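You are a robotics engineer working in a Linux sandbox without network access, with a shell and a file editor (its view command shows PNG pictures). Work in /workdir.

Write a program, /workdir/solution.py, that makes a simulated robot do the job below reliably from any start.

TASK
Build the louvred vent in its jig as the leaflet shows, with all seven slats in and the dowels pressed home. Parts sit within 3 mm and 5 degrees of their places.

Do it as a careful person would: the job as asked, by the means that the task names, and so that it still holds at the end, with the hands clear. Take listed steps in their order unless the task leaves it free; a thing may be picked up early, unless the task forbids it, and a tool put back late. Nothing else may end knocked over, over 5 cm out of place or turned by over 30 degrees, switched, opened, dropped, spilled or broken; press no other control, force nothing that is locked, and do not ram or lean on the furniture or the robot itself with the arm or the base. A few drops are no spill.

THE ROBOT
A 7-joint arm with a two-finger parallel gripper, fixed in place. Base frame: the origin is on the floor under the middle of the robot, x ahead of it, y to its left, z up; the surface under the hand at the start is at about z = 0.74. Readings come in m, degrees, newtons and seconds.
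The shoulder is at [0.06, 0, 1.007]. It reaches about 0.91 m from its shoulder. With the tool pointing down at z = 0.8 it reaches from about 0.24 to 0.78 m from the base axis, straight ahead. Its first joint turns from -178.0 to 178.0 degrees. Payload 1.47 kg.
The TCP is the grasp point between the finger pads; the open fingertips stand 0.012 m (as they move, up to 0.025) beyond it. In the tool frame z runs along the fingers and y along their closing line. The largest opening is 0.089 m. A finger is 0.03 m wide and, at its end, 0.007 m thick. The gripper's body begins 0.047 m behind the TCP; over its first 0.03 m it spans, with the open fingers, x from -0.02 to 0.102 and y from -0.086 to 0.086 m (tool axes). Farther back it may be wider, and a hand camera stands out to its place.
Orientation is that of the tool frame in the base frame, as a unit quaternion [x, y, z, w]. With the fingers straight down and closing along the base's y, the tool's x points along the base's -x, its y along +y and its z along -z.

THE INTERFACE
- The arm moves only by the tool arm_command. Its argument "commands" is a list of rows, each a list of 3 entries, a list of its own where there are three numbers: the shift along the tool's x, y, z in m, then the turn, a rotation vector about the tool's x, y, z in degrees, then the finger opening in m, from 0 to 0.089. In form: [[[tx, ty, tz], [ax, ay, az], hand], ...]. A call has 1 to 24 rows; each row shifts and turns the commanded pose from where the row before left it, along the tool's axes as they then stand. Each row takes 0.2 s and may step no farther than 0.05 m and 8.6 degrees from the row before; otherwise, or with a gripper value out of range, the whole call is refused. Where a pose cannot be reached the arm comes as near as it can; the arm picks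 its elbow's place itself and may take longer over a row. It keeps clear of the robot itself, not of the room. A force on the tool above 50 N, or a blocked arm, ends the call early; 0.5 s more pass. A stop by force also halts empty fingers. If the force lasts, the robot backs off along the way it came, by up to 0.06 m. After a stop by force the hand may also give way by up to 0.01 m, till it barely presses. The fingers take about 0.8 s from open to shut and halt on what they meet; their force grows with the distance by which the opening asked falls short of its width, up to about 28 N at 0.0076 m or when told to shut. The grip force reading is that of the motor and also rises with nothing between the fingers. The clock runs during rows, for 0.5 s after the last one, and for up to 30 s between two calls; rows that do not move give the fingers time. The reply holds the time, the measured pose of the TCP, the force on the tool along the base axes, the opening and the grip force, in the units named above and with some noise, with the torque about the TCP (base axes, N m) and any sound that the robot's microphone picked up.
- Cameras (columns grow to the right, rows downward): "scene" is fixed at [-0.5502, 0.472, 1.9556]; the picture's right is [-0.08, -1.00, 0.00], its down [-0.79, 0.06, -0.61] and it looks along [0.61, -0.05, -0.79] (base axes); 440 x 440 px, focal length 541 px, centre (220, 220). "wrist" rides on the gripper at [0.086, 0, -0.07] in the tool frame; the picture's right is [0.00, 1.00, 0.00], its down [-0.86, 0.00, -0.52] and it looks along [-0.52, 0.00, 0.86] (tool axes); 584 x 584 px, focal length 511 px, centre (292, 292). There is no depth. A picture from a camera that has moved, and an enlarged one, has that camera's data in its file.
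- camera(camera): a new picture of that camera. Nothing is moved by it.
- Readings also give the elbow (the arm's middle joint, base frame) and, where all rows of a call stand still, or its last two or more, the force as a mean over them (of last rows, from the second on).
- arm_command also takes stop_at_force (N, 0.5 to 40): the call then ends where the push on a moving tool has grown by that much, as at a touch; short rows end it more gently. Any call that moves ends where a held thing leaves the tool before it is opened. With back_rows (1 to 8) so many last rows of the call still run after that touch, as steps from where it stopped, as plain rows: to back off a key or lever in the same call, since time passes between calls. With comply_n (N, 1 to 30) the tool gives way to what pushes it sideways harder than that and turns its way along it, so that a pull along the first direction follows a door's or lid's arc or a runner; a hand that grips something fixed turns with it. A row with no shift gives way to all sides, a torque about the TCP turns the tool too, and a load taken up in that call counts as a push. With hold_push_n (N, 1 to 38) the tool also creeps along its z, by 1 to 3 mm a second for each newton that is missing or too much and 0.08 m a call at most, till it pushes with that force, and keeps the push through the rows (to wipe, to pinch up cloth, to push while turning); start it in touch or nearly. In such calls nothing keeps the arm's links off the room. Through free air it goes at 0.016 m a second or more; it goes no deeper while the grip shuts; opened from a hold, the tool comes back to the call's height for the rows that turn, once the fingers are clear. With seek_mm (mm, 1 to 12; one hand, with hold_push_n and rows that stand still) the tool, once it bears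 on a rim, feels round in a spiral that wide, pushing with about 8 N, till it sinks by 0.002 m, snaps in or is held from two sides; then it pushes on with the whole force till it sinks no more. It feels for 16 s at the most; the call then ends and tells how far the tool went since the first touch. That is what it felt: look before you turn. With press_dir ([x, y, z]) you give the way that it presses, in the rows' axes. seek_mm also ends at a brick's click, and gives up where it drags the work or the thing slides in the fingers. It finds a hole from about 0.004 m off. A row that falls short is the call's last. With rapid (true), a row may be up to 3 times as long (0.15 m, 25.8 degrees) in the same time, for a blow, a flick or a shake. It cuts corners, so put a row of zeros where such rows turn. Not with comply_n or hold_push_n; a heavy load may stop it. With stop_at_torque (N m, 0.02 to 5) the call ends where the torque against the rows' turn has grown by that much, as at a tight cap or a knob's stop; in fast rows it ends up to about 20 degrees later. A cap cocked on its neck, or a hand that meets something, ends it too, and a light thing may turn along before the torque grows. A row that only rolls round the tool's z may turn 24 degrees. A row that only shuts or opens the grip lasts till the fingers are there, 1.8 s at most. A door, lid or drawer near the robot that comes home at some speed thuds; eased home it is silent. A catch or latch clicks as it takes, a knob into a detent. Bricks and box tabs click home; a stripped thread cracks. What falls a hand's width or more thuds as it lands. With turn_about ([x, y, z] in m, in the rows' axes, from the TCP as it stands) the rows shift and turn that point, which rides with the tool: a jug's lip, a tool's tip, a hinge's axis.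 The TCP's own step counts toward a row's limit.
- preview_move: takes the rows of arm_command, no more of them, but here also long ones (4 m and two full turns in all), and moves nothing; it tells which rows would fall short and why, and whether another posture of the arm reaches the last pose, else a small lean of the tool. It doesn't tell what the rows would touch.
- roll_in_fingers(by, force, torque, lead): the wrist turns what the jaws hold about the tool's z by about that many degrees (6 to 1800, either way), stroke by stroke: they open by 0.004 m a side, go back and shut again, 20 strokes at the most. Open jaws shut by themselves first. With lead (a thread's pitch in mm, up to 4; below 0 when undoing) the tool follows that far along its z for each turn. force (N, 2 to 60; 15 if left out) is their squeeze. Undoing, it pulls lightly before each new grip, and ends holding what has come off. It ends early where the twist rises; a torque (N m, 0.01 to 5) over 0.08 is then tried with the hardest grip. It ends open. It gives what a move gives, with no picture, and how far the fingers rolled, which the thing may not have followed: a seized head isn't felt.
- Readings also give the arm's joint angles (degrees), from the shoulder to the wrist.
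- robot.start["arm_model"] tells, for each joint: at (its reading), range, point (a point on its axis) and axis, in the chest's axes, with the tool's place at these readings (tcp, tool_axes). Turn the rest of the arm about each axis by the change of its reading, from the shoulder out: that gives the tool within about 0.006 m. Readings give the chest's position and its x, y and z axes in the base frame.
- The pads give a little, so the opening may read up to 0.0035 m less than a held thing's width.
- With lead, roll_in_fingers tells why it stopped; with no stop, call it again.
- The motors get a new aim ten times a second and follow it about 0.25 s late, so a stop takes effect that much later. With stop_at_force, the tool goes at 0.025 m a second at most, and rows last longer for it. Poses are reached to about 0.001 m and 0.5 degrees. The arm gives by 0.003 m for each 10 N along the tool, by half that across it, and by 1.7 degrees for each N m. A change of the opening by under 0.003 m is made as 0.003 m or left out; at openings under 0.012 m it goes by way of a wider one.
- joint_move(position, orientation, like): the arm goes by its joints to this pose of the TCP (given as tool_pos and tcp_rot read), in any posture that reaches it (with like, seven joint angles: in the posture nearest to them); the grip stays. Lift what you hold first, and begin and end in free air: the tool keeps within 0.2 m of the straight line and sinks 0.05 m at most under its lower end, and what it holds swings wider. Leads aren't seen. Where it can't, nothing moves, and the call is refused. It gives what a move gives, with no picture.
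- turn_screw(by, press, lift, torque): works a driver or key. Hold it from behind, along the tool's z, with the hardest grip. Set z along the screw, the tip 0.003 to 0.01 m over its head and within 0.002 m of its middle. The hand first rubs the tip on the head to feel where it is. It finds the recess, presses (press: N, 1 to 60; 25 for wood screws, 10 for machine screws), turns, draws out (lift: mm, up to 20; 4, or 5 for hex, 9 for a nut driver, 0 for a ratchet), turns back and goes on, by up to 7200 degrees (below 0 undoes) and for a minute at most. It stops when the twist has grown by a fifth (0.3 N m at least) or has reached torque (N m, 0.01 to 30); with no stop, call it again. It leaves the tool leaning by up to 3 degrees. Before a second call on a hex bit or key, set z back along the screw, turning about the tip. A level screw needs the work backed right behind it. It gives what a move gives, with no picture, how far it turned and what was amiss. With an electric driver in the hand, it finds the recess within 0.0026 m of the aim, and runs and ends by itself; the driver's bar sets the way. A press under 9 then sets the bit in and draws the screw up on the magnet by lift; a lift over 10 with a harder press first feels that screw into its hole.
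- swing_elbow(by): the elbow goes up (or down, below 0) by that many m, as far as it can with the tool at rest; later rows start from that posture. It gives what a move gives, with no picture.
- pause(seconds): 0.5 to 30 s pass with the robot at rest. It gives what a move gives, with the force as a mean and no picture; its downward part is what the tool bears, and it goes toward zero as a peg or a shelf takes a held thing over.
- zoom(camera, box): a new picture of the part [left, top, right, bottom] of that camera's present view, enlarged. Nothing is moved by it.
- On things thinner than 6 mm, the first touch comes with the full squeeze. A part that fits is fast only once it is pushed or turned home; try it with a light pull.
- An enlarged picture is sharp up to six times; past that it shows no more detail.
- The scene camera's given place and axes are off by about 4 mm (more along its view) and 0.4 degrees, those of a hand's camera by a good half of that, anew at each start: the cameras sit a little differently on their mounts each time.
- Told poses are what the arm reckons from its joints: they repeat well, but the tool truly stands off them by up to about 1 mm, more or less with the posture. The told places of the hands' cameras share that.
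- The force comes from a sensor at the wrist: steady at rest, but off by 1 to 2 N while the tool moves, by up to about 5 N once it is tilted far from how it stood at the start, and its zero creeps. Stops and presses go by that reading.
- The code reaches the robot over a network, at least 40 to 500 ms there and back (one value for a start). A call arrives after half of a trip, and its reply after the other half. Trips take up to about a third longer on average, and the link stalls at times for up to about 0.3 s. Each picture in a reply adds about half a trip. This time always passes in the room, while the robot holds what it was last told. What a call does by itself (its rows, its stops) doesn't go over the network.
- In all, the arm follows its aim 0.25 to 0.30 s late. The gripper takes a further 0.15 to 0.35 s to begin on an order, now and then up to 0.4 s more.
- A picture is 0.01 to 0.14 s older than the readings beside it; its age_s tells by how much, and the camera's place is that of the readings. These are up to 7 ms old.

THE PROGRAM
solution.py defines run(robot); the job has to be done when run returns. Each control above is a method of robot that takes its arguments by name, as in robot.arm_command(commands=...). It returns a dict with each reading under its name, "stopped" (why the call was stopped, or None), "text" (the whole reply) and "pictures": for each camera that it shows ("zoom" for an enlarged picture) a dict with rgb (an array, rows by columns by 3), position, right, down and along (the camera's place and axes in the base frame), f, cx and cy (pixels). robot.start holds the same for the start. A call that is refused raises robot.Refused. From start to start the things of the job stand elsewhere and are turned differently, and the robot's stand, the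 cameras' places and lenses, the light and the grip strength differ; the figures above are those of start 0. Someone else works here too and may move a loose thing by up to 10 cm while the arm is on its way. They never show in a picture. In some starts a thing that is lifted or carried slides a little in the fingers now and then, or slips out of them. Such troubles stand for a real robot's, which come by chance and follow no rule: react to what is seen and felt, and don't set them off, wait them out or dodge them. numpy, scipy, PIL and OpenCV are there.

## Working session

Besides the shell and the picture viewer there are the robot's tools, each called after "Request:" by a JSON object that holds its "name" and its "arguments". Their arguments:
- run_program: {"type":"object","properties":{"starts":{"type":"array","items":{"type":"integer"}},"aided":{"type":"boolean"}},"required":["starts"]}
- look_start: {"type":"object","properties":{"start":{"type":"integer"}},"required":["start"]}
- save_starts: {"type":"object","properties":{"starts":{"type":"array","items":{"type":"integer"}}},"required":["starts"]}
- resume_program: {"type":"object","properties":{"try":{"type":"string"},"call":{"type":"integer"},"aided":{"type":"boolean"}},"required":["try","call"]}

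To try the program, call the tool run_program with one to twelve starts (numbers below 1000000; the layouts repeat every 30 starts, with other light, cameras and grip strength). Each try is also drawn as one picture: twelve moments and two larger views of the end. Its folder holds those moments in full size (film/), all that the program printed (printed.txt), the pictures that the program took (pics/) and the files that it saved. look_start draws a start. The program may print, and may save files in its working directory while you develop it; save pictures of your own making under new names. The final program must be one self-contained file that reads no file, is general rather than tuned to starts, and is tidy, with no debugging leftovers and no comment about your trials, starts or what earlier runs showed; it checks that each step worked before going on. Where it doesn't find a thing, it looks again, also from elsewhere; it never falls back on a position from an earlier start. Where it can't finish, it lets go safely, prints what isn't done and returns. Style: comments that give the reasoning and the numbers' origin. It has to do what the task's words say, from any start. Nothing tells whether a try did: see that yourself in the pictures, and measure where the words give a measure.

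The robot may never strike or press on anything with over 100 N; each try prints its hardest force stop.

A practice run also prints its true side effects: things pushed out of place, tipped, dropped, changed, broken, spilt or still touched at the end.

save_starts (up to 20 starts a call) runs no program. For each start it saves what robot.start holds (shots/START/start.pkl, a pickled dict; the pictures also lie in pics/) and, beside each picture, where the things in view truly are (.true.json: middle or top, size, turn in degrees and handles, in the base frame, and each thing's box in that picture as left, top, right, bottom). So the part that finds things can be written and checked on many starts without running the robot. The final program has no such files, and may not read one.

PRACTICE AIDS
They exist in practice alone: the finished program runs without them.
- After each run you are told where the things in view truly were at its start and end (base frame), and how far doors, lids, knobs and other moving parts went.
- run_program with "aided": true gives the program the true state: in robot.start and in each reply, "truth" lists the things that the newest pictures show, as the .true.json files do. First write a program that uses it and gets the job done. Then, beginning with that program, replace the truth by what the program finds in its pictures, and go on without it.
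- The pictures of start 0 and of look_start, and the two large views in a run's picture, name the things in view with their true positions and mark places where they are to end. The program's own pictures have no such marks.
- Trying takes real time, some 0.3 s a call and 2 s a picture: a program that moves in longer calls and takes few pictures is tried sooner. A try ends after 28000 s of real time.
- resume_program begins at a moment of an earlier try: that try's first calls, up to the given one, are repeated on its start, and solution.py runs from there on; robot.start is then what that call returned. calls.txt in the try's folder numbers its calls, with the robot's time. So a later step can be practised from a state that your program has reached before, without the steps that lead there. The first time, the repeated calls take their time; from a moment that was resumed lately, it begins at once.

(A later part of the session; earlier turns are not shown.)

Request:
{"name": "run_program", "arguments": {"starts": [0,1,3,4,7,8,9,10,11,13,15,19]}}

```text
start 0: the program ran to its end; ended at 231 s after 99 calls; force stops 0; side effects: louvre dowel block was pushed out of place; louvre end2 is still touched; picture: runs/017_start0/film.png
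truly, at the start (base frame, m): jamb middle [0.227, 0.441, 0.763], turned -137.0 degrees; end rail middle [0.417, 0.106, 0.763], turned 55.0 degrees; cover strip middle [0.097, 0.594, 0.747], turned -137.0 degrees; jamb middle [0.265, 0.621, 0.763], turned 56.0 degrees; end rail middle [0.543, -0.032, 0.763], turned 167.0 degrees; cover strip middle [0.114, 0.751, 0.747], turned 45.0 degrees; slat middle [0.626, 0.286, 0.773], turned -45.0 degrees; slat middle [0.605, 0.263, 0.773], turned -45.0 degrees; slat middle [0.581, 0.244, 0.773], turned -45.0 degrees; slat middle [0.56, 0.221, 0.773], turned -45.0 degrees; slat middle [0.54, 0.197, 0.773], turned -45.0 degrees; slat middle [0.515, 0.178, 0.773], turned -45.0 degrees; slat middle [0.494, 0.155, 0.773], turned -45.0 degrees; dowel middle [0.357, 0.192, 0.745], turned 132.0 degrees; dowel middle [0.696, 0.191, 0.745], turned -138.0 degrees; dowel middle [0.744, 0.023, 0.745], turned 51.0 degrees
truly, at the end (base frame, m): jamb middle [0.387, 0.287, 0.775], turned 174.0 degrees; end rail middle [0.248, 0.219, 0.789], turned -6.0 degrees; cover strip middle [0.097, 0.594, 0.747], turned -137.0 degrees; jamb middle [0.366, 0.111, 0.764], turned 168.0 degrees; end rail middle [0.566, -0.011, 0.862], turned 167.0 degrees; cover strip middle [0.114, 0.751, 0.747], turned 45.0 degrees; slat middle [0.574, 0.054, 0.773], turned -36.0 degrees; slat middle [0.586, 0.008, 0.773], turned -35.0 degrees; slat middle [0.568, -0.015, 0.773], turned -35.0 degrees; slat middle [0.548, -0.045, 0.773], turned -35.0 degrees; slat middle [0.516, -0.057, 0.773], turned -35.0 degrees; slat middle [0.482, -0.071, 0.773], turned -35.0 degrees; slat middle [0.466, -0.097, 0.773], turned -35.0 degrees; slat block middle [0.52, -0.021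, 0.752], turned -35.0 degrees; dowel block middle [0.69, -0.015, 0.75], turned -37.0 degrees
TROUBLE a pose was not reached call 95 w 0.0181 [446.8 444.5 866.1 135; "solution.py", line 331, in move
    raise Trouble('a pose was not reached')
<run_path>.Trouble: a pose was not reached

start 1: the program ran to its end; ended at 691 s after 376 calls; force stops 0; side effects: none; picture: runs/017_start1/film.png
truly, at the start (base frame, m): jamb middle [0.18, 0.566, 0.763], turned -137.0 degrees; end rail middle [0.36, 0.195, 0.763], turned -120.0 degrees; cover strip middle [0.15, 0.747, 0.747], turned 51.0 degrees; jamb middle [0.128, 0.605, 0.763], turned -131.0 degrees; end rail middle [0.414, 0.216, 0.763], turned 46.0 degrees; cover strip middle [-0.053, 0.763, 0.747], turned -169.0 degrees; slat middle [0.598, 0.36, 0.773], turned -55.0 degrees; slat middle [0.574, 0.341, 0.773], turned -55.0 degrees; slat middle [0.546, 0.326, 0.773], turned -55.0 degrees; slat middle [0.522, 0.307, 0.773], turned -55.0 degrees; slat middle [0.497, 0.287, 0.773], turned -55.0 degrees; slat middle [0.47, 0.273, 0.773], turned -55.0 degrees; slat middle [0.446, 0.253, 0.773], turned -55.0 degrees; dowel middle [0.651, 0.157, 0.745], turned -13.0 degrees; dowel middle [0.446, 0.412, 0.745], turned -2.0 degrees; dowel middle [0.63, 0.467, 0.745], turned -12.0 degrees
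truly, at the end (base frame, m): jamb middle [0.253, 0.525, 0.775], turned -135.0 degrees; end rail middle [0.219, 0.374, 0.775], turned -135.0 degrees; cover strip middle [0.15, 0.747, 0.747], turned 51.0 degrees; jamb middle [0.37, 0.409, 0.775], turned -135.0 degrees; end rail middle [0.404, 0.559, 0.775], turned 45.0 degrees; cover strip middle [-0.053, 0.763, 0.747], turned -169.0 degrees; slat middle [0.377, 0.533, 0.777], turned 135.0 degrees; slat middle [0.355, 0.511, 0.777], turned 135.0 degrees; slat middle [0.334, 0.488, 0.777], turned 135.0 degrees; slat middle [0.311, 0.467, 0.777], turned 135.0 degrees; slat middle [0.289, 0.445, 0.777], turned 135.0 degrees; slat middle [0.267, 0.423, 0.777], turned 135.0 degrees; slat middle [0.245, 0.401, 0.777], turned 135.0 degrees; dowel middle [0.651, 0.157, 0.745], turned -13.0 degrees; dowel middle [0.503, 0.134, 0.745], turned -84.0 degrees; dowel middle [0.446, 0.412, 0.745], turned -2.0 degrees
TROUBLE the fingers met something beside the dowel call 248 w 0.0203 [; TROUBLE the fingers met something beside the dowel call 292 w 0.0199 [; TROUBLE the fingers met something beside the dowel call 337 w 0.0203 [; Not done 11; END call 376 t 691.1 real 839

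start 3: the program ran to its end; ended at 454 s after 199 calls; force stops 0; side effects: none; picture: runs/017_start3/film.png
truly, at the start (base frame, m): jamb middle [0.239, 0.486, 0.763], turned 38.0 degrees; end rail middle [0.405, 0.096, 0.763], turned -4.0 degrees; cover strip middle [0.176, 0.629, 0.747], turned 43.0 degrees; jamb middle [0.203, 0.553, 0.763], turned -131.0 degrees; end rail middle [0.54, 0.001, 0.763], turned 29.0 degrees; cover strip middle [0.029, 0.729, 0.747], turned 178.0 degrees; slat middle [0.632, 0.269, 0.773], turned -51.0 degrees; slat middle [0.609, 0.248, 0.773], turned -51.0 degrees; slat middle [0.583, 0.231, 0.773], turned -51.0 degrees; slat middle [0.56, 0.21, 0.773], turned -51.0 degrees; slat middle [0.537, 0.189, 0.773], turned -51.0 degrees; slat middle [0.511, 0.172, 0.773], turned -51.0 degrees; slat middle [0.488, 0.151, 0.773], turned -51.0 degrees; dowel middle [0.608, 0.368, 0.745], turned 74.0 degrees; dowel middle [0.421, 0.248, 0.745], turned 157.0 degrees; dowel middle [0.669, 0.335, 0.745], turned 175.0 degrees
truly, at the end (base frame, m): jamb middle [0.289, 0.418, 0.775], turned -135.0 degrees; end rail middle [0.405, 0.096, 0.763], turned -4.0 degrees; cover strip middle [0.176, 0.629, 0.747], turned 43.0 degrees; jamb middle [0.25, 0.527, 0.752], turned -136.0 degrees; end rail middle [0.54, 0.001, 0.763], turned 29.0 degrees; cover strip middle [0.029, 0.729, 0.747], turned 178.0 degrees; slat middle [0.632, 0.269, 0.773], turned -51.0 degrees; slat middle [0.609, 0.248, 0.773], turned -51.0 degrees; slat middle [0.583, 0.231, 0.773], turned -51.0 degrees; slat middle [0.56, 0.21, 0.773], turned -51.0 degrees; slat middle [0.537, 0.189, 0.773], turned -51.0 degrees; slat middle [0.511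, 0.172, 0.773], turned -51.0 degrees; slat middle [0.488, 0.151, 0.773], turned -51.0 degrees; dowel middle [0.421, 0.248, 0.745], turned 157.0 degrees
TROUBLE the left jamb is not where it was call 34 w 0.0887 [ 237.7  48; TROUBLE a move was stopped: stopped in row 10: the held thing left the; TROUBLE no right jamb is to be found call 124 w 0.0887 [  13.1  639.2 ; TROUBLE no right jamb is to be found call 162 w 0.0887 [  13.9  638.7 ; Not done 1; END call 199 t 453.2 real 481

start 4: the program ran to its end; ended at 425 s after 194 calls; force stops 0; side effects: louvre slat6 is still touched; picture: runs/017_start4/film.png
truly, at the start (base frame, m): jamb middle [0.217, 0.429, 0.763], turned -138.0 degrees; end rail middle [0.413, 0.074, 0.763], turned 44.0 degrees; cover strip middle [0.099, 0.558, 0.747], turned 46.0 degrees; jamb middle [0.214, 0.517, 0.763], turned -128.0 degrees; end rail middle [0.503, 0.043, 0.763], turned 43.0 degrees; cover strip middle [0.189, 0.741, 0.747], turned 47.0 degrees; slat middle [0.608, 0.277, 0.773], turned -37.0 degrees; slat middle [0.591, 0.251, 0.773], turned -37.0 degrees; slat middle [0.569, 0.229, 0.773], turned -37.0 degrees; slat middle [0.552, 0.203, 0.773], turned -37.0 degrees; slat middle [0.535, 0.177, 0.773], turned -37.0 degrees; slat middle [0.513, 0.155, 0.773], turned -37.0 degrees; slat middle [0.496, 0.129, 0.773], turned -37.0 degrees; dowel middle [0.698, 0.405, 0.745], turned -32.0 degrees; dowel middle [0.395, 0.155, 0.745], turned 80.0 degrees; dowel middle [0.361, 0.069, 0.745], turned -109.0 degrees
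truly, at the end (base frame, m): jamb middle [0.288, 0.421, 0.798], turned -135.0 degrees; end rail middle [0.254, 0.268, 0.775], turned 45.0 degrees; cover strip middle [0.099, 0.558, 0.747], turned 46.0 degrees; jamb middle [0.405, 0.302, 0.777], turned -135.0 degrees; end rail middle [0.439, 0.454, 0.775], turned 45.0 degrees; cover strip middle [0.189, 0.741, 0.747], turned 47.0 degrees; slat middle [0.608, 0.277, 0.773], turned -37.0 degrees; slat middle [0.591, 0.251, 0.773], turned -37.0 degrees; slat middle [0.569, 0.229, 0.773], turned -37.0 degrees; slat middle [0.552, 0.203, 0.773], turned -37.0 degrees; slat middle [0.535, 0.177, 0.773], turned -37.0 degrees; slat middle [0.508, 0.162, 0.811], turned -37.0 degrees; slat middle [0.281, 0.295, 0.793], turned 134.0 degrees; dowel middle [0.698, 0.405, 0.745], turned -32.0 degrees; dowel middle [0.395, 0.155, 0.745], turned 80.0 degrees; dowel middle [0.361, 0.069, 0.745], turned -109.0 degrees
TROUBLE the fingers met something beside the right jamb call 52 w 0.03; TROUBLE the right jamb is not seen in the fingers call 82 w 0.024 [404; TROUBLE the slat is not seen in the fingers call 189 w 0.0072 [263.8 2; "solution.py", line 331, in move
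    raise Trouble('a pose was not reached')
<run_path>.Trouble: a pose was not reached

start 7: the program ran to its end; ended at 979 s after 461 calls; force stops 0; side effects: none; picture: runs/017_start7/film.png
truly, at the start (base frame, m): jamb middle [0.424, 0.172, 0.763], turned 179.0 degrees; end rail middle [0.3, -0.299, 0.763], turned -178.0 degrees; cover strip middle [0.402, 0.378, 0.747], turned 169.0 degrees; jamb middle [0.461, 0.271, 0.763], turned -4.0 degrees; end rail middle [0.365, -0.239, 0.763], turned 1.0 degrees; cover strip middle [0.549, 0.486, 0.747], turned -173.0 degrees; slat middle [0.598, -0.271, 0.773], turned -106.0 degrees; slat middle [0.567, -0.264, 0.773], turned -106.0 degrees; slat middle [0.539, -0.252, 0.773], turned -106.0 degrees; slat middle [0.508, -0.245, 0.773], turned -106.0 degrees; slat middle [0.478, -0.238, 0.773], turned -106.0 degrees; slat middle [0.449, -0.226, 0.773], turned -106.0 degrees; slat middle [0.419, -0.219, 0.773], turned -106.0 degrees; leaflet middle [0.744, 0.077, 0.873], turned -91.0 degrees
truly, at the end (base frame, m): jamb middle [0.451, 0.092, 0.775], turned -180.0 degrees; end rail middle [0.32, 0.01, 0.775], turned 180.0 degrees; cover strip middle [0.402, 0.378, 0.747], turned 169.0 degrees; jamb middle [0.45, -0.073, 0.775], turned 180.0 degrees; end rail middle [0.581, 0.01, 0.775], turned 0.0 degrees; cover strip middle [0.549, 0.486, 0.747], turned -173.0 degrees; slat middle [0.522, 0.012, 0.801], turned 100.0 degrees; slat middle [0.512, 0.009, 0.777], turned 90.0 degrees; slat middle [0.481, 0.01, 0.777], turned 90.0 degrees; slat middle [0.45, 0.009, 0.777], turned 90.0 degrees; slat middle [0.419, 0.01, 0.777], turned 90.0 degrees; slat middle [0.388, 0.01, 0.777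], turned 90.0 degrees; slat middle [0.357, 0.009, 0.777], turned 90.0 degrees
TROUBLE the slat is not seen in the fingers call 113 w 0.0071 [ 303.6 ; TROUBLE no clear way was found call 196 w 0.0127 [ 345.    14.   848.3; TROUBLE the slat is not seen in the fingers call 273 w 0.0071 [ 463.3 ; TROUBLE a pose was not reached call 337 w 0.0888 [450.3  67.5 973.8  8; TROUBLE the slat 7 is not seen in its place call 382 w 0.0888 [432.3  ; TROUBLE no slat is to be found call 422 w 0.0888 [ 414.8  440.7 1085.5; Not done 10; END call 461 t 978.7 real 1129

start 8: the program ran to its end; ended at 958 s after 478 calls; force stops 0; side effects: none; picture: runs/017_start8/film.png
truly, at the start (base frame, m): jamb middle [0.228, 0.526, 0.763], turned -133.0 degrees; end rail middle [0.616, 0.026, 0.763], turned 42.0 degrees; cover strip middle [0.133, 0.586, 0.747], turned 47.0 degrees; jamb middle [0.195, 0.563, 0.763], turned -135.0 degrees; end rail middle [0.491, 0.204, 0.763], turned 32.0 degrees; cover strip middle [0.105, 0.737, 0.747], turned -131.0 degrees; slat middle [0.718, 0.343, 0.773], turned -46.0 degrees; slat middle [0.697, 0.32, 0.773], turned -46.0 degrees; slat middle [0.672, 0.302, 0.773], turned -46.0 degrees; slat middle [0.651, 0.279, 0.773], turned -46.0 degrees; slat middle [0.63, 0.256, 0.773], turned -46.0 degrees; slat middle [0.605, 0.237, 0.773], turned -46.0 degrees; slat middle [0.584, 0.215, 0.773], turned -46.0 degrees; dowel middle [0.382, 0.168, 0.745], turned 6.0 degrees; dowel middle [0.475, 0.105, 0.745], turned 167.0 degrees; dowel middle [0.574, 0.379, 0.745], turned -3.0 degrees
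truly, at the end (base frame, m): jamb middle [0.324, 0.455, 0.775], turned -135.0 degrees; end rail middle [0.475, 0.488, 0.775], turned 45.0 degrees; cover strip middle [0.133, 0.586, 0.747], turned 47.0 degrees; jamb middle [0.44, 0.338, 0.775], turned -135.0 degrees; end rail middle [0.289, 0.304, 0.775], turned 45.0 degrees; cover strip middle [0.105, 0.737, 0.747], turned -131.0 degrees; slat middle [0.447, 0.462, 0.777], turned 135.0 degrees; slat middle [0.425, 0.44, 0.777], turned 135.0 degrees; slat middle [0.403, 0.418, 0.777], turned 135.0 degrees; slat middle [0.382, 0.396, 0.777], turned 135.0 degrees; slat middle [0.36, 0.374, 0.777], turned 135.0 degrees; slat middle [0.338, 0.352, 0.777], turned 135.0 degrees; slat middle [0.316, 0.33, 0.777], turned 135.0 degrees; dowel middle [0.474, 0.106, 0.745], turned 167.0 degrees; dowel middle [0.574, 0.379, 0.745], turned -3.0 degrees; dowel middle [0.844, 0.189, 0.745], turned 119.0 degrees
TROUBLE the slat is not seen in the fingers call 145 w 0.0071 [319.6 3; TROUBLE the dowel is not seen in the fingers call 313 w 0.0101 [379.1 ; TROUBLE the dowel is not seen in the fingers call 373 w 0.0101 [380.  ; TROUBLE the dowel is not seen in the fingers call 432 w 0.0101 [379.9 ; Not done 12; END call 478 t 957.5 real 1141

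start 9: the program ran to its end; ended at 379 s after 231 calls; force stops 0; side effects: none; picture: runs/017_start9/film.png
truly, at the start (base frame, m): jamb middle [0.182, 0.61, 0.763], turned -137.0 degrees; end rail middle [0.559, 0.09, 0.763], turned 132.0 degrees; cover strip middle [0.041, 0.738, 0.747], turned 48.0 degrees; jamb middle [0.079, 0.678, 0.763], turned -141.0 degrees; end rail middle [0.33, 0.271, 0.763], turned 24.0 degrees; cover strip middle [-0.021, 0.77, 0.747], turned 43.0 degrees; slat middle [0.54, 0.424, 0.773], turned -54.0 degrees; slat middle [0.517, 0.404, 0.773], turned -54.0 degrees; slat middle [0.489, 0.389, 0.773], turned -54.0 degrees; slat middle [0.466, 0.369, 0.773], turned -54.0 degrees; slat middle [0.442, 0.349, 0.773], turned -54.0 degrees; slat middle [0.415, 0.334, 0.773], turned -54.0 degrees; slat middle [0.391, 0.314, 0.773], turned -54.0 degrees; dowel middle [0.235, 0.276, 0.745], turned -98.0 degrees; dowel middle [0.674, 0.445, 0.745], turned 135.0 degrees; dowel middle [0.585, 0.569, 0.745], turned -126.0 degrees
truly, at the end (base frame, m): jamb middle [0.218, 0.56, 0.775], turned -135.0 degrees; cover strip middle [0.041, 0.738, 0.747], turned 48.0 degrees; jamb middle [0.177, 0.614, 0.752], turned -137.0 degrees; end rail middle [0.33, 0.271, 0.763], turned 24.0 degrees; cover strip middle [-0.021, 0.77, 0.747], turned 43.0 degrees; slat middle [0.54, 0.424, 0.773], turned -54.0 degrees; slat middle [0.489, 0.389, 0.773], turned -54.0 degrees; slat middle [0.466, 0.369, 0.773], turned -54.0 degrees; slat middle [0.442, 0.349, 0.773], turned -54.0 degrees; slat middle [0.415, 0.334, 0.773], turned -54.0 degrees; slat middle [0.391, 0.314, 0.773], turned -54.0 degrees; dowel middle [0.235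, 0.276, 0.745], turned -98.0 degrees; dowel middle [0.674, 0.445, 0.745], turned 135.0 degrees; dowel middle [0.585, 0.569, 0.745], turned -126.0 degrees
TROUBLE the left jamb is not seen in the fingers call 40 w 0.0241 [ 21; TROUBLE a move was stopped: stopped in row 8: the held thing left the ; TROUBLE no right jamb is to be found call 155 w 0.0889 [ -43.5  722.8 ; TROUBLE no right jamb is to be found call 193 w 0.0889 [ -43.6  722.8 ; Not done 1; END call 231 t 379.2 real 458

start 10: the program ran to its end; ended at 608 s after 295 calls; force stops 0; side effects: none; picture: runs/017_start10/film.png
truly, at the start (base frame, m): jamb middle [0.509, 0.264, 0.763], turned 3.0 degrees; end rail middle [0.296, -0.223, 0.763], turned -4.0 degrees; cover strip middle [0.451, 0.388, 0.747], turned 3.0 degrees; jamb middle [0.486, 0.324, 0.763], turned -178.0 degrees; end rail middle [0.349, -0.335, 0.763], turned -7.0 degrees; cover strip middle [0.418, 0.538, 0.747], turned -38.0 degrees; slat middle [0.571, -0.189, 0.773], turned -103.0 degrees; slat middle [0.54, -0.185, 0.773], turned -103.0 degrees; slat middle [0.51, -0.174, 0.773], turned -103.0 degrees; slat middle [0.48, -0.169, 0.773], turned -103.0 degrees; slat middle [0.449, -0.164, 0.773], turned -103.0 degrees; slat middle [0.42, -0.154, 0.773], turned -103.0 degrees; slat middle [0.389, -0.149, 0.773], turned -103.0 degrees; dowel middle [0.63, -0.154, 0.745], turned 26.0 degrees; dowel middle [0.268, -0.049, 0.745], turned 156.0 degrees; dowel middle [0.284, -0.341, 0.745], turned -174.0 degrees
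truly, at the end (base frame, m): jamb middle [0.45, 0.142, 0.775], turned -180.0 degrees; end rail middle [0.318, 0.059, 0.775], turned 0.0 degrees; cover strip middle [0.451, 0.388, 0.747], turned 3.0 degrees; jamb middle [0.449, -0.023, 0.775], turned 180.0 degrees; end rail middle [0.581, 0.059, 0.775], turned 0.0 degrees; cover strip middle [0.418, 0.538, 0.747], turned -38.0 degrees; slat middle [0.571, -0.189, 0.773], turned -103.0 degrees; slat middle [0.54, -0.185, 0.773], turned -103.0 degrees; slat middle [0.51, -0.174, 0.773], turned -103.0 degrees; slat middle [0.48, -0.169, 0.773], turned -103.0 degrees; slat middle [0.449, -0.164, 0.773], turned -103.0 degrees; slat middle [0.42, -0.153, 0.773], turned -102.0 degrees; slat middle [0.379, 0.06, 0.781], turned 46.0 degrees; dowel middle [0.63, -0.154, 0.745], turned 26.0 degrees; dowel middle [0.268, -0.049, 0.745], turned 156.0 degrees; dowel middle [0.284, -0.341, 0.745], turned -174.0 degrees
TROUBLE the slat 1 is not seen in its place call 123 w 0.0887 [449.9  ; TROUBLE a pose was not reached call 182 w 0.0072 [ 284.8   67.3  857.1; TROUBLE a pose was not reached call 247 w 0.0072 [ 283.1   66.9  856.1; Not done 4; END call 295 t 607.5 real 717

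start 11: the program ran to its end; ended at 365 s after 193 calls; force stops 0; side effects: none; picture: runs/017_start11/film.png
truly, at the start (base frame, m): jamb middle [0.481, 0.433, 0.763], turned 12.0 degrees; end rail middle [0.314, 0.176, 0.763], turned 173.0 degrees; cover strip middle [0.536, 0.619, 0.747], turned -1.0 degrees; jamb middle [0.491, 0.519, 0.763], turned -176.0 degrees; end rail middle [0.386, -0.098, 0.763], turned 178.0 degrees; cover strip middle [0.472, 0.689, 0.747], turned 179.0 degrees; slat middle [0.644, 0.021, 0.773], turned -101.0 degrees; slat middle [0.613, 0.025, 0.773], turned -101.0 degrees; slat middle [0.583, 0.035, 0.773], turned -101.0 degrees; slat middle [0.552, 0.039, 0.773], turned -101.0 degrees; slat middle [0.522, 0.043, 0.773], turned -101.0 degrees; slat middle [0.492, 0.053, 0.773], turned -101.0 degrees; slat middle [0.461, 0.057, 0.773], turned -101.0 degrees; dowel middle [0.656, -0.092, 0.745], turned 20.0 degrees; dowel middle [0.661, -0.171, 0.745], turned 13.0 degrees; dowel middle [0.739, -0.011, 0.745], turned -24.0 degrees
truly, at the end (base frame, m): jamb middle [0.5, 0.342, 0.775], turned -180.0 degrees; end rail middle [0.317, 0.177, 0.763], turned 175.0 degrees; cover strip middle [0.536, 0.619, 0.747], turned -1.0 degrees; jamb middle [0.5, 0.178, 0.775], turned 180.0 degrees; end rail middle [0.369, 0.26, 0.775], turned -180.0 degrees; cover strip middle [0.472, 0.689, 0.747], turned 179.0 degrees; slat middle [0.644, 0.021, 0.773], turned -101.0 degrees; slat middle [0.613, 0.025, 0.773], turned -101.0 degrees; slat middle [0.583, 0.035, 0.773], turned -101.0 degrees; slat middle [0.552, 0.039, 0.773], turned -101.0 degrees; slat middle [0.522, 0.043, 0.773], turned -101.0 degrees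; slat middle [0.492, 0.053, 0.773], turned -101.0 degrees; slat middle [0.461, 0.057, 0.773], turned -101.0 degrees; dowel middle [0.656, -0.092, 0.745], turned 20.0 degrees; dowel middle [0.661, -0.171, 0.745], turned 13.0 degrees; dowel middle [0.739, -0.011, 0.745], turned -24.0 degrees
TROUBLE no end rail is to be found call 103 w 0.0888 [500.4 198.3 973.; TROUBLE the end rail is not seen in the fingers call 132 w 0.018 [632.; TROUBLE the end rail is not seen in the fingers call 167 w 0.018 [631.; Not done 3; END call 193 t 365.0 real 442

start 13: the program ran to its end; ended at 367 s after 187 calls; force stops 0; side effects: none; picture: runs/017_start13/film.png
truly, at the start (base frame, m): jamb middle [0.209, 0.52, 0.763], turned -138.0 degrees; end rail middle [0.409, 0.129, 0.763], turned 54.0 degrees; cover strip middle [0.117, 0.661, 0.747], turned 46.0 degrees; jamb middle [0.15, 0.613, 0.763], turned -132.0 degrees; end rail middle [0.381, 0.254, 0.763], turned 136.0 degrees; cover strip middle [0.145, 0.812, 0.747], turned 38.0 degrees; slat middle [0.628, 0.367, 0.773], turned -43.0 degrees; slat middle [0.608, 0.343, 0.773], turned -43.0 degrees; slat middle [0.584, 0.323, 0.773], turned -43.0 degrees; slat middle [0.565, 0.299, 0.773], turned -43.0 degrees; slat middle [0.545, 0.275, 0.773], turned -43.0 degrees; slat middle [0.521, 0.255, 0.773], turned -43.0 degrees; slat middle [0.502, 0.23, 0.773], turned -43.0 degrees; dowel middle [0.722, 0.258, 0.745], turned 143.0 degrees; dowel middle [0.548, 0.079, 0.745], turned -128.0 degrees; dowel middle [0.478, 0.179, 0.745], turned 115.0 degrees
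truly, at the end (base frame, m): jamb middle [0.289, 0.49, 0.775], turned -135.0 degrees; end rail middle [0.254, 0.339, 0.775], turned 45.0 degrees; cover strip middle [0.117, 0.661, 0.747], turned 46.0 degrees; jamb middle [0.231, 0.285, 0.763], turned 136.0 degrees; end rail middle [0.383, 0.253, 0.763], turned 136.0 degrees; cover strip middle [0.145, 0.812, 0.747], turned 38.0 degrees; slat middle [0.565, 0.299, 0.773], turned -43.0 degrees; slat middle [0.545, 0.275, 0.773], turned -43.0 degrees; slat middle [0.521, 0.255, 0.773], turned -43.0 degrees; slat middle [0.502, 0.23, 0.773], turned -43.0 degrees; dowel middle [0.478, 0.179, 0.745], turned 115.0 degrees
TROUBLE the end rail is not seen in the fingers call 89 w 0.0179 [428.; TROUBLE the end rail is not seen in the fingers call 124 w 0.0179 [445; TROUBLE the end rail is not seen in the fingers call 161 w 0.0179 [428; Not done 3; END call 187 t 366.5 real 418

start 15: the program ran to its end; ended at 1030 s after 549 calls; force stops 0; side effects: none; picture: runs/017_start15/film.png
truly, at the start (base frame, m): jamb middle [0.479, 0.43, 0.763], turned 8.0 degrees; end rail middle [0.403, -0.203, 0.763], turned -179.0 degrees; cover strip middle [0.5, 0.585, 0.747], turned 1.0 degrees; jamb middle [0.476, 0.529, 0.763], turned 177.0 degrees; end rail middle [0.392, 0.019, 0.763], turned 18.0 degrees; cover strip middle [0.558, 0.695, 0.747], turned 174.0 degrees; slat middle [0.647, 0.067, 0.773], turned -81.0 degrees; slat middle [0.617, 0.06, 0.773], turned -81.0 degrees; slat middle [0.586, 0.059, 0.773], turned -81.0 degrees; slat middle [0.556, 0.052, 0.773], turned -81.0 degrees; slat middle [0.525, 0.045, 0.773], turned -81.0 degrees; slat middle [0.494, 0.044, 0.773], turned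 -81.0 degrees; slat middle [0.464, 0.037, 0.773], turned -81.0 degrees; dowel middle [0.332, 0.128, 0.745], turned -136.0 degrees; dowel middle [0.737, 0.003, 0.745], turned 136.0 degrees; dowel middle [0.741, -0.101, 0.745], turned 107.0 degrees
truly, at the end (base frame, m): jamb middle [0.501, 0.342, 0.775], turned 180.0 degrees; end rail middle [0.632, 0.26, 0.775], turned 180.0 degrees; cover strip middle [0.5, 0.585, 0.747], turned 1.0 degrees; jamb middle [0.501, 0.177, 0.775], turned 180.0 degrees; end rail middle [0.37, 0.26, 0.775], turned 0.0 degrees; cover strip middle [0.558, 0.695, 0.747], turned 174.0 degrees; slat middle [0.593, 0.259, 0.777], turned 90.0 degrees; slat middle [0.562, 0.259, 0.777], turned 90.0 degrees; slat middle [0.531, 0.26, 0.777], turned 90.0 degrees; slat middle [0.5, 0.26, 0.777], turned 90.0 degrees; slat middle [0.469, 0.26, 0.777], turned 90.0 degrees; slat middle [0.438, 0.26, 0.777], turned 90.0 degrees; slat middle [0.407, 0.26, 0.777], turned 90.0 degrees; dowel middle [0.396, 0.346, 0.797], turned 178.0 degrees; dowel middle [0.457, 0.08, 0.767], turned 178.0 degrees; dowel middle [0.494, 0.08, 0.769], turned 60.0 degrees
TROUBLE the left jamb does not go in call 66 w 0.024 [500.3 342.2 800.; TROUBLE the near left dowel does not go in call 327 w 0.0099 [396.3 36; TROUBLE the fingers met something beside the dowel call 490 w 0.02 [51; TROUBLE the dowel is not where it was call 544 w 0.0888 [455.5  59.4 8; olution.py", line 308, in follow
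    raise Trouble('a pose is out of reach')
<run_path>.Trouble: a pose is out of reach

start 19: the program ran to its end; ended at 1122 s after 572 calls; force stops 0; side effects: none; picture: runs/017_start19/film.png
truly, at the start (base frame, m): jamb middle [0.187, 0.573, 0.763], turned -124.0 degrees; end rail middle [0.453, 0.109, 0.763], turned -141.0 degrees; cover strip middle [0.059, 0.673, 0.747], turned 44.0 degrees; jamb middle [0.125, 0.657, 0.763], turned 44.0 degrees; end rail middle [0.4, 0.236, 0.763], turned 43.0 degrees; cover strip middle [0.062, 0.799, 0.747], turned 38.0 degrees; slat middle [0.595, 0.393, 0.773], turned -41.0 degrees; slat middle [0.576, 0.369, 0.773], turned -41.0 degrees; slat middle [0.553, 0.348, 0.773], turned -41.0 degrees; slat middle [0.534, 0.324, 0.773], turned -41.0 degrees; slat middle [0.515, 0.299, 0.773], turned -41.0 degrees; slat middle [0.491, 0.278, 0.773], turned -41.0 degrees; slat middle [0.472, 0.254, 0.773], turned -41.0 degrees; dowel middle [0.327, 0.241, 0.745], turned 97.0 degrees; dowel middle [0.673, 0.518, 0.745], turned 19.0 degrees; dowel middle [0.498, 0.454, 0.745], turned -32.0 degrees
truly, at the end (base frame, m): jamb middle [0.254, 0.525, 0.775], turned -135.0 degrees; end rail middle [0.219, 0.374, 0.775], turned -135.0 degrees; cover strip middle [0.059, 0.673, 0.747], turned 44.0 degrees; jamb middle [0.37, 0.409, 0.775], turned -135.0 degrees; end rail middle [0.405, 0.559, 0.775], turned 45.0 degrees; cover strip middle [0.062, 0.799, 0.747], turned 38.0 degrees; slat middle [0.378, 0.532, 0.777], turned 135.0 degrees; slat middle [0.355, 0.511, 0.777], turned 135.0 degrees; slat middle [0.334, 0.488, 0.777], turned 135.0 degrees; slat middle [0.311, 0.467, 0.777], turned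 135.0 degrees; slat middle [0.29, 0.445, 0.777], turned 135.0 degrees; slat middle [0.268, 0.422, 0.777], turned 135.0 degrees; slat middle [0.246, 0.401, 0.777], turned 135.0 degrees; dowel middle [0.177, 0.453, 0.797], turned 41.0 degrees; dowel middle [0.408, 0.251, 0.745], turned -15.0 degrees
TROUBLE a pose was not reached call 207 w 0.0888 [266.9 509.  976.4 13; TROUBLE the fingers met something beside the dowel call 429 w 0.042 [6; TROUBLE the fingers met something beside the dowel call 486 w 0.0196 [; TROUBLE the fingers met something beside the dowel call 532 w 0.0204 [; Not done 14; END call 572 t 1121.3 real 1392
```

```bash
cd /workdir; cat > dev/ctx.sh <<'EOF'
# ctx.sh run start pattern before after maxmatches
grep -v '^ *File\|^ *\^\|~~~' runs/$(printf %03d $1)_start$2/log.txt | grep -m ${6:-1} -B${4:-6} -A${5:-0} "$3" | sed 's/  */ /g; s/stopped in //; s/the force on the tool changed by as much.*/touch/; s/-0\. /0 /g; s/ 0\. / 0 /g' | cut -c1-${W:-170}
EOF
for s in 3 9; do echo == $s; W=330 bash dev/ctx.sh 17 $s 'TROUBLE a move was stopped' 7; done; echo == 0; bash dev/ctx.sh 17 0 'TROUBLE' 8; grep 'JIG\|STOCK' runs/017_start0/log.txt | cut -c1-200
```

```text
== 3
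STEP 1 right jamb -1 call 76 t 184.5 real 176
 at [201.4 553. 848.4 48.7] q [ 74 26 2 102 -1 52 28] off [-0.73 -0.25 -0.36]
 fit pick pic 26 d [0.91 0.26 0 0. 0 0.4 ] share 0.89 n 196
 call 81 t 199.0 F [-0.2, 0.3, -0.1] M [-0.07, -0.03, 0.01] w 0.034 
 picked right jamb grip [ 0 0. 19.94 180. 0 0. ] cost 0.0 w 0.0239
 call 84 t 205.8 F [0.0, 0.3, -0.5] M [-0.07, -0.01, 0.0] w 0.0 row 10: the held thing left the tool; the commanded pose is
 TEXT 84 [0.1299, 0.102, 1.2779] | joints allow a turn about the tool's z of: [190.0, -190.0] | chest position: [0.0, -0.0, 1.0071] | chest axes: [[1.0, -0.0001, 0.0], [0.0001, 1.0, 0.0], [0.0, 0.0, 1.0]] | row 10: the held thing left the tool; the commanded pose is now the measured one
TROUBLE a move was stopped: row 10: the held thing left the tool; the commanded pose is now the measured one call 84 w 0.0 [353.7 408.6 855.4 47.3]
== 9
STEP 1 right jamb -1 call 107 t 183.0 real 208
 at [ 78. 677.4 847.3 39.3] q [88 50 1 64 -1 67 50] off [0.18 0.17 0.14]
 fit pick pic 35 d [ 0.68 -0.04 0 0. 0 -0.08] share 0.84 n 177
 call 112 t 194.3 F [0.1, -0.2, 0.2] M [0.03, 0.02, 0.01] w 0.0339 
 picked right jamb grip [ 0 0. 19.94 180. 0 0. ] cost 0.0 w 0.0241
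 call 115 t 199.6 F [0.0, -0.2, 0.1] M [0.03, 0.0, 0.0] w 0.0 row 8: the held thing left the tool; the commanded pose is 
 TEXT 115 [0.1148, 0.204, 1.2171] | joints allow a turn about the tool's z of: [160.0, -230.0] | chest position: [0.0001, 0.0001, 1.007] | chest axes: [[1.0, -0.0001, 0.0], [0.0001, 1.0, 0.0], [0.0, 0.0, 1.0]] | row 8: the held thing left the tool; the commanded pose is now the measured one
TROUBLE a move was stopped: row 8: the held thing left the tool; the commanded pose is now the measured one call 115 w 0.0 [216.7 600.6 857.9 41.8]
== 0
 picked end rail grip [ -1.35 0 23.41 178.46 0 23.49] cost 0.0 w 0.0181
 at [458. 434.6 860.1 135.1] q [ 24 31 23 96 4 55 -94] off [ 0.48 -0.09 -0.29]
 fit see_hold pic 25 d [-0.13 0.16 -0.07 -0.01 0.01 0.02] share 0.48 n 33
 fit see_hold pic 25 d [-0.16 -0.14 -2.55 0.01 1.65 -0.02] share 0.72 n 50
 fit see_frame pic 25 d [-0.28 0.06 -0.09 0 0. 0 ] share 0.79 n 52
 call 93 t 219.6 F [0.7, -0.4, -1.5] M [-0.1, -0.07, 0.0] w 0.0181 row 11: touch
 fit see_hold pic 26 d [0 -0.07 0.09 0 -0.04 -0.01] share 0.51 n 35
 seat error 41.5 1.3 0.6
TROUBLE a pose was not reached call 95 w 0.0181 [446.8 444.5 866.1 135.4]
JIG [346.5 360.7 752.1  44.8] cam [ 1.43 -0.77 -1.28  0.07 -0.02 -0.06]
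STOCK [('cover strip', 114, 750, 747, 44), ('cover strip', 97, 594, 747, -137), ('left jamb', 227, 441, 763, 43), ('end rail', 417, 106, 763, 145), ('end rail', 542, -33, 763, 77), ('right jamb', 266,
```

View /workdir/runs/017_start0/film.png

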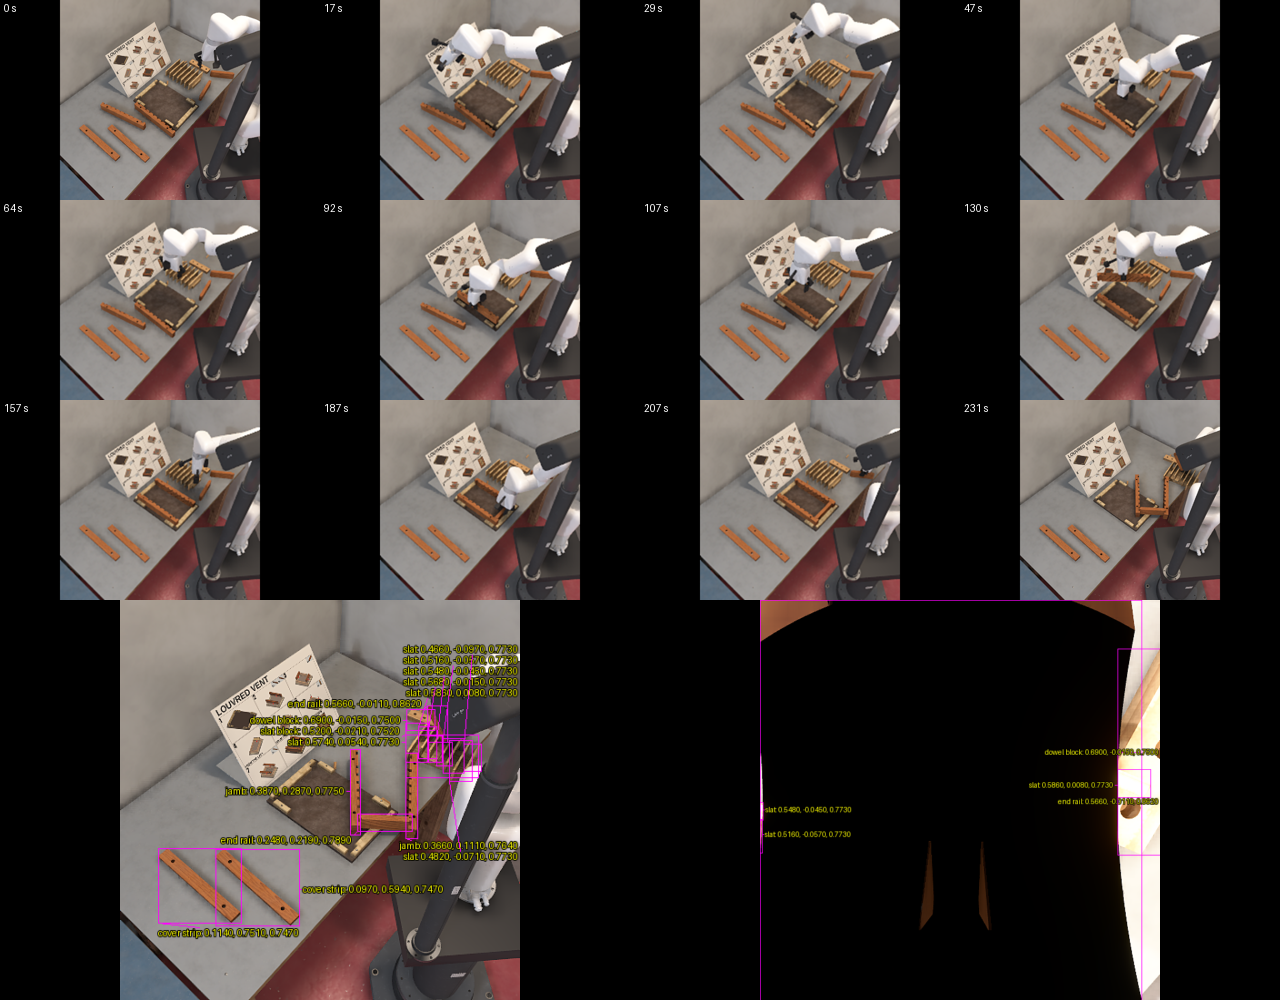

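```bash
cd /workdir; for s in 10 7; do echo == $s; W=150 bash dev/ctx.sh 17 $s 'TROUBLE.*in its place' 19 | grep -v 'look_into\|frame \['; done; grep -c "left the tool" runs/017_*/log.txt | paste -s; grep -h "TROUBLE a pose was not\|TROUBLE no clear" -B2 runs/017_start{7,19}/log.txt | sed 's/  */ /g' | cut -c1-150
```

```text
== 10
 call 105 t 231.5 F [-0.4, -3.0, -2.0] M [0.53, -0.09, 0.01] w 0.0167 
 picked slat grip [ -8.62 0 35.12 163.14 0 76.07] cost 1.0 w 0.0068
 at [ 279.8 64.7 853.6 -129.6] q [ 9 -14 57 163 -42 71 -156] off [-0.75 -0.48 -0.33]
 fit see_hold pic 29 d [ 0 -0.23 0.01 0 -0.01 -0.01] share 0.92 n 48
 fit see_frame pic 29 d [-0.27 -0.01 -0.21 0 0. -0.01] share 0.11 n 30
 call 112 t 250.0 F [-0.6, 3.2, 7.1] M [-0.19, 0.05, -0.13] w 0.0072 
 fit see_hold pic 30 d [ 0 0.24 0.01 -0.01 0 0.04] share 0.69 n 36
 seat error 40.3 3.8 0.5
 inserted, left 40.3
 at [449.1 121.2 972.1 90.5] q [ 14 -13 0 130 7 62 -80] off [0.51 0.39 0.17]
 fit see_seated pic 31 d [0 0 -7.14 0 0.02 0 ] share 0.16 n 11
 at [450.1 -2.5 972.1 -89.5] q [ 2 -15 1 132 -7 64 96] off [-0.43 0.18 -0.24]
 fit see_seated pic 32 d [ 0 0 -3.99 0 0.01 0 ] share 0.03 n 2
TROUBLE the slat 1 is not seen in its place call 123 w 0.0887 [449.9 -2. 972.3 -89.5]
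== 7
 at [ 413.9 -344.7 1085.7 -44.2] q [-38 -19 -6 129 -4 39 3] off [-0.14 0.1 0.1 ]
 at [ 658.5 -351.2 1085.7 -30.4] q [-30 20 -1 84 0 45 0] off [ 0.02 -0.05 0.19]
 at [ 653. -84.8 1085.7 -8.1] q [-17 1 9 109 0 39 0] off [-0.48 0.01 -0.23]
 at [ 403.7 -82. 1085.7 -13.4] q [-19 -50 4 149 6 50 -4] off [ 0.12 -0.34 -0.1 ]
 at [ 405.9 172.7 1085.7 26.5] q [ 26 -42 0 145 1 46 0] off [ 0.17 -0.07 0.29]
 at [ 653.5 179.2 1085.7 16.8] q [ 20 5 -3 104 1 40 0] off [ 0.02 -0.37 0.31]
 at [ 658.7 447.7 1085.7 36.8] q [33 34 6 64 -4 52 2] off [ 0.23 -0.59 -0.15]
 at [ 415.1 440.3 1085.7 51.1] q [ 49 -5 2 116 0 39 0] off [-0.59 -0.04 -0.18]
STOCK [('cover strip', 549, 486, 746, 7), ('cover strip', 401, 377, 746, 169), ('dowel block', 475, -386, 750, 0), ('dowel', 673, -185, 744, 112), ('d
 at [432.3 9.3 980. 0.1] q [ 2 -38 0 158 -1 34 2] off [-0.07 0.01 0.24]
 fit see_seated pic 105 d [ 0.01 0.01 4.84 0 0.01 0 ] share 0.02 n 2
 at [432.3 9.3 980. 0.1] q [ 2 -38 0 158 -2 34 3] off [ 0.11 0.01 -0.12]
 fit see_seated pic 106 d [ 0.01 0.01 4.38 0 0 0 ] share 0.02 n 2
TROUBLE the slat 7 is not seen in its place call 382 w 0.0888 [432.3 9.3 980.2 0.2]
runs/017_start0/log.txt:0	runs/017_start1/log.txt:0	runs/017_start10/log.txt:0	runs/017_start11/log.txt:0	runs/017_start13/log.txt:0	runs/017_start15/log.txt:0	runs/017_start19/log.txt:0	runs/017_start3/log.txt:3	runs/017_start4/log.txt:0	runs/017_start7/log.txt:0	runs/017_start8/log.txt:0	runs/017_start9/log.txt:3
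 seat error 30.6 0.9 0.1
 inserted, left 30.6
TROUBLE no clear way was found call 196 w 0.0127 [ 345. 14. 848.3 -120.6]
--
 seat error 30.4 4.1 1.2
 inserted, left 30.4
TROUBLE a pose was not reached call 337 w 0.0888 [450.3 67.5 973.8 89.5]
--
 seat error 32.3 1.3 0.2
 inserted, left 32.3
TROUBLE a pose was not reached call 207 w 0.0888 [266.9 509. 976.4 135.1]
```

```bash
cd /workdir; grep -h "fit see_hold" runs/017_*/log.txt | sed 's/\[/ /; s/\]/ /' | awk '{if (sqrt($6*$6+$8*$8)>0.9 || $10>0.8 || $10<-0.8 || $13<0.5) print}' | wc -l; grep -h "fit see_hold" runs/017_*/log.txt | wc -l; for s in 0 1 3 4 7 8 9 10 11 13 15 19; do echo -n "$s: "; grep -h "fit see_hold\|^STEP" runs/017_start$s/log.txt | sed 's/\[/ /; s/\]/ /' | awk '/^STEP/{st=$2} /see_hold/{if (sqrt($6*$6+$8*$8)>0.9 || $10>0.8 || $10<-0.8 || $13<0.5) printf "s%s p%s(%.1f,%.1f,%.1f %s/%s) ",st,$4,$6,$8,$10,$13,$15}'; echo; done
```

```text
38
251
0: s3 p25(-0.1,-0.1,0.0 0.48/33) s3 p25(-0.2,-2.5,1.6 0.72/50) 
1: 
3: 
4: s1 p27(0.0,0.2,-0.1 0.46/22) s1 p27(-0.0,0.5,-0.1 0.44/21) s5 p55(0.0,0.0,-0.0 0.38/20) s5 p55(-0.0,0.2,-0.2 0.38/20) 
7: s4 p30(0.0,-0.0,0.0 0.46/25) s4 p30(0.1,-0.0,0.1 0.46/25) s9 p71(0.0,0.0,-0.0 0.37/20) s9 p71(-0.0,0.2,-0.1 0.37/20) 
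8: s6 p38(0.0,0.0,-0.0 0.22/12) s6 p38(0.0,0.1,-0.1 0.22/12) s12 p73(0.1,0.0,-0.0 0.17/2) s12 p73(1.7,0.3,-0.1 0.50/6) s12 p92(0.1,0.0,-0.0 0.25/3) s12 p92(1.7,0.3,-0.1 0.33/4) s12 p111(0.1,0.0,-0.0 0.17/2) s12 p111(2.0,0.4,-0.1 0.50/6) 
9: s0 p13(-0.0,-0.0,-0.0 0.00/0) s0 p13(-0.4,-0.6,-0.1 0.02/1) 
10: 
11: s0 p22(0.0,-0.1,-0.1 0.47/21) s0 p22(0.5,-0.9,-1.3 0.78/36) s3 p42(0.0,-0.1,0.0 0.35/32) s3 p42(0.2,-0.4,-0.0 0.36/33) s3 p52(-0.1,-0.1,0.0 0.30/27) s3 p52(-0.1,-0.2,0.1 0.31/28) 
13: s3 p26(-0.4,-0.6,0.2 0.49/28) s3 p37(-0.0,-0.0,0.0 0.16/9) s3 p37(-0.0,-0.1,0.1 0.14/8) s3 p49(-0.2,0.0,-0.0 0.39/22) s3 p49(-0.3,-0.1,-0.1 0.39/22) 
15: s0 p33(0.6,-1.0,-1.5 0.80/37) s11 p77(0.0,0.0,-0.0 0.00/0) s11 p77(1.7,-0.7,0.4 1.00/12) 
19: s1 p17(0.0,-0.0,0.0 0.04/2) s1 p17(-0.6,-3.1,2.6 0.60/31) s1 p26(0.0,-0.1,0.1 0.41/21) s1 p26(0.6,-1.4,0.7 0.62/33) 
```

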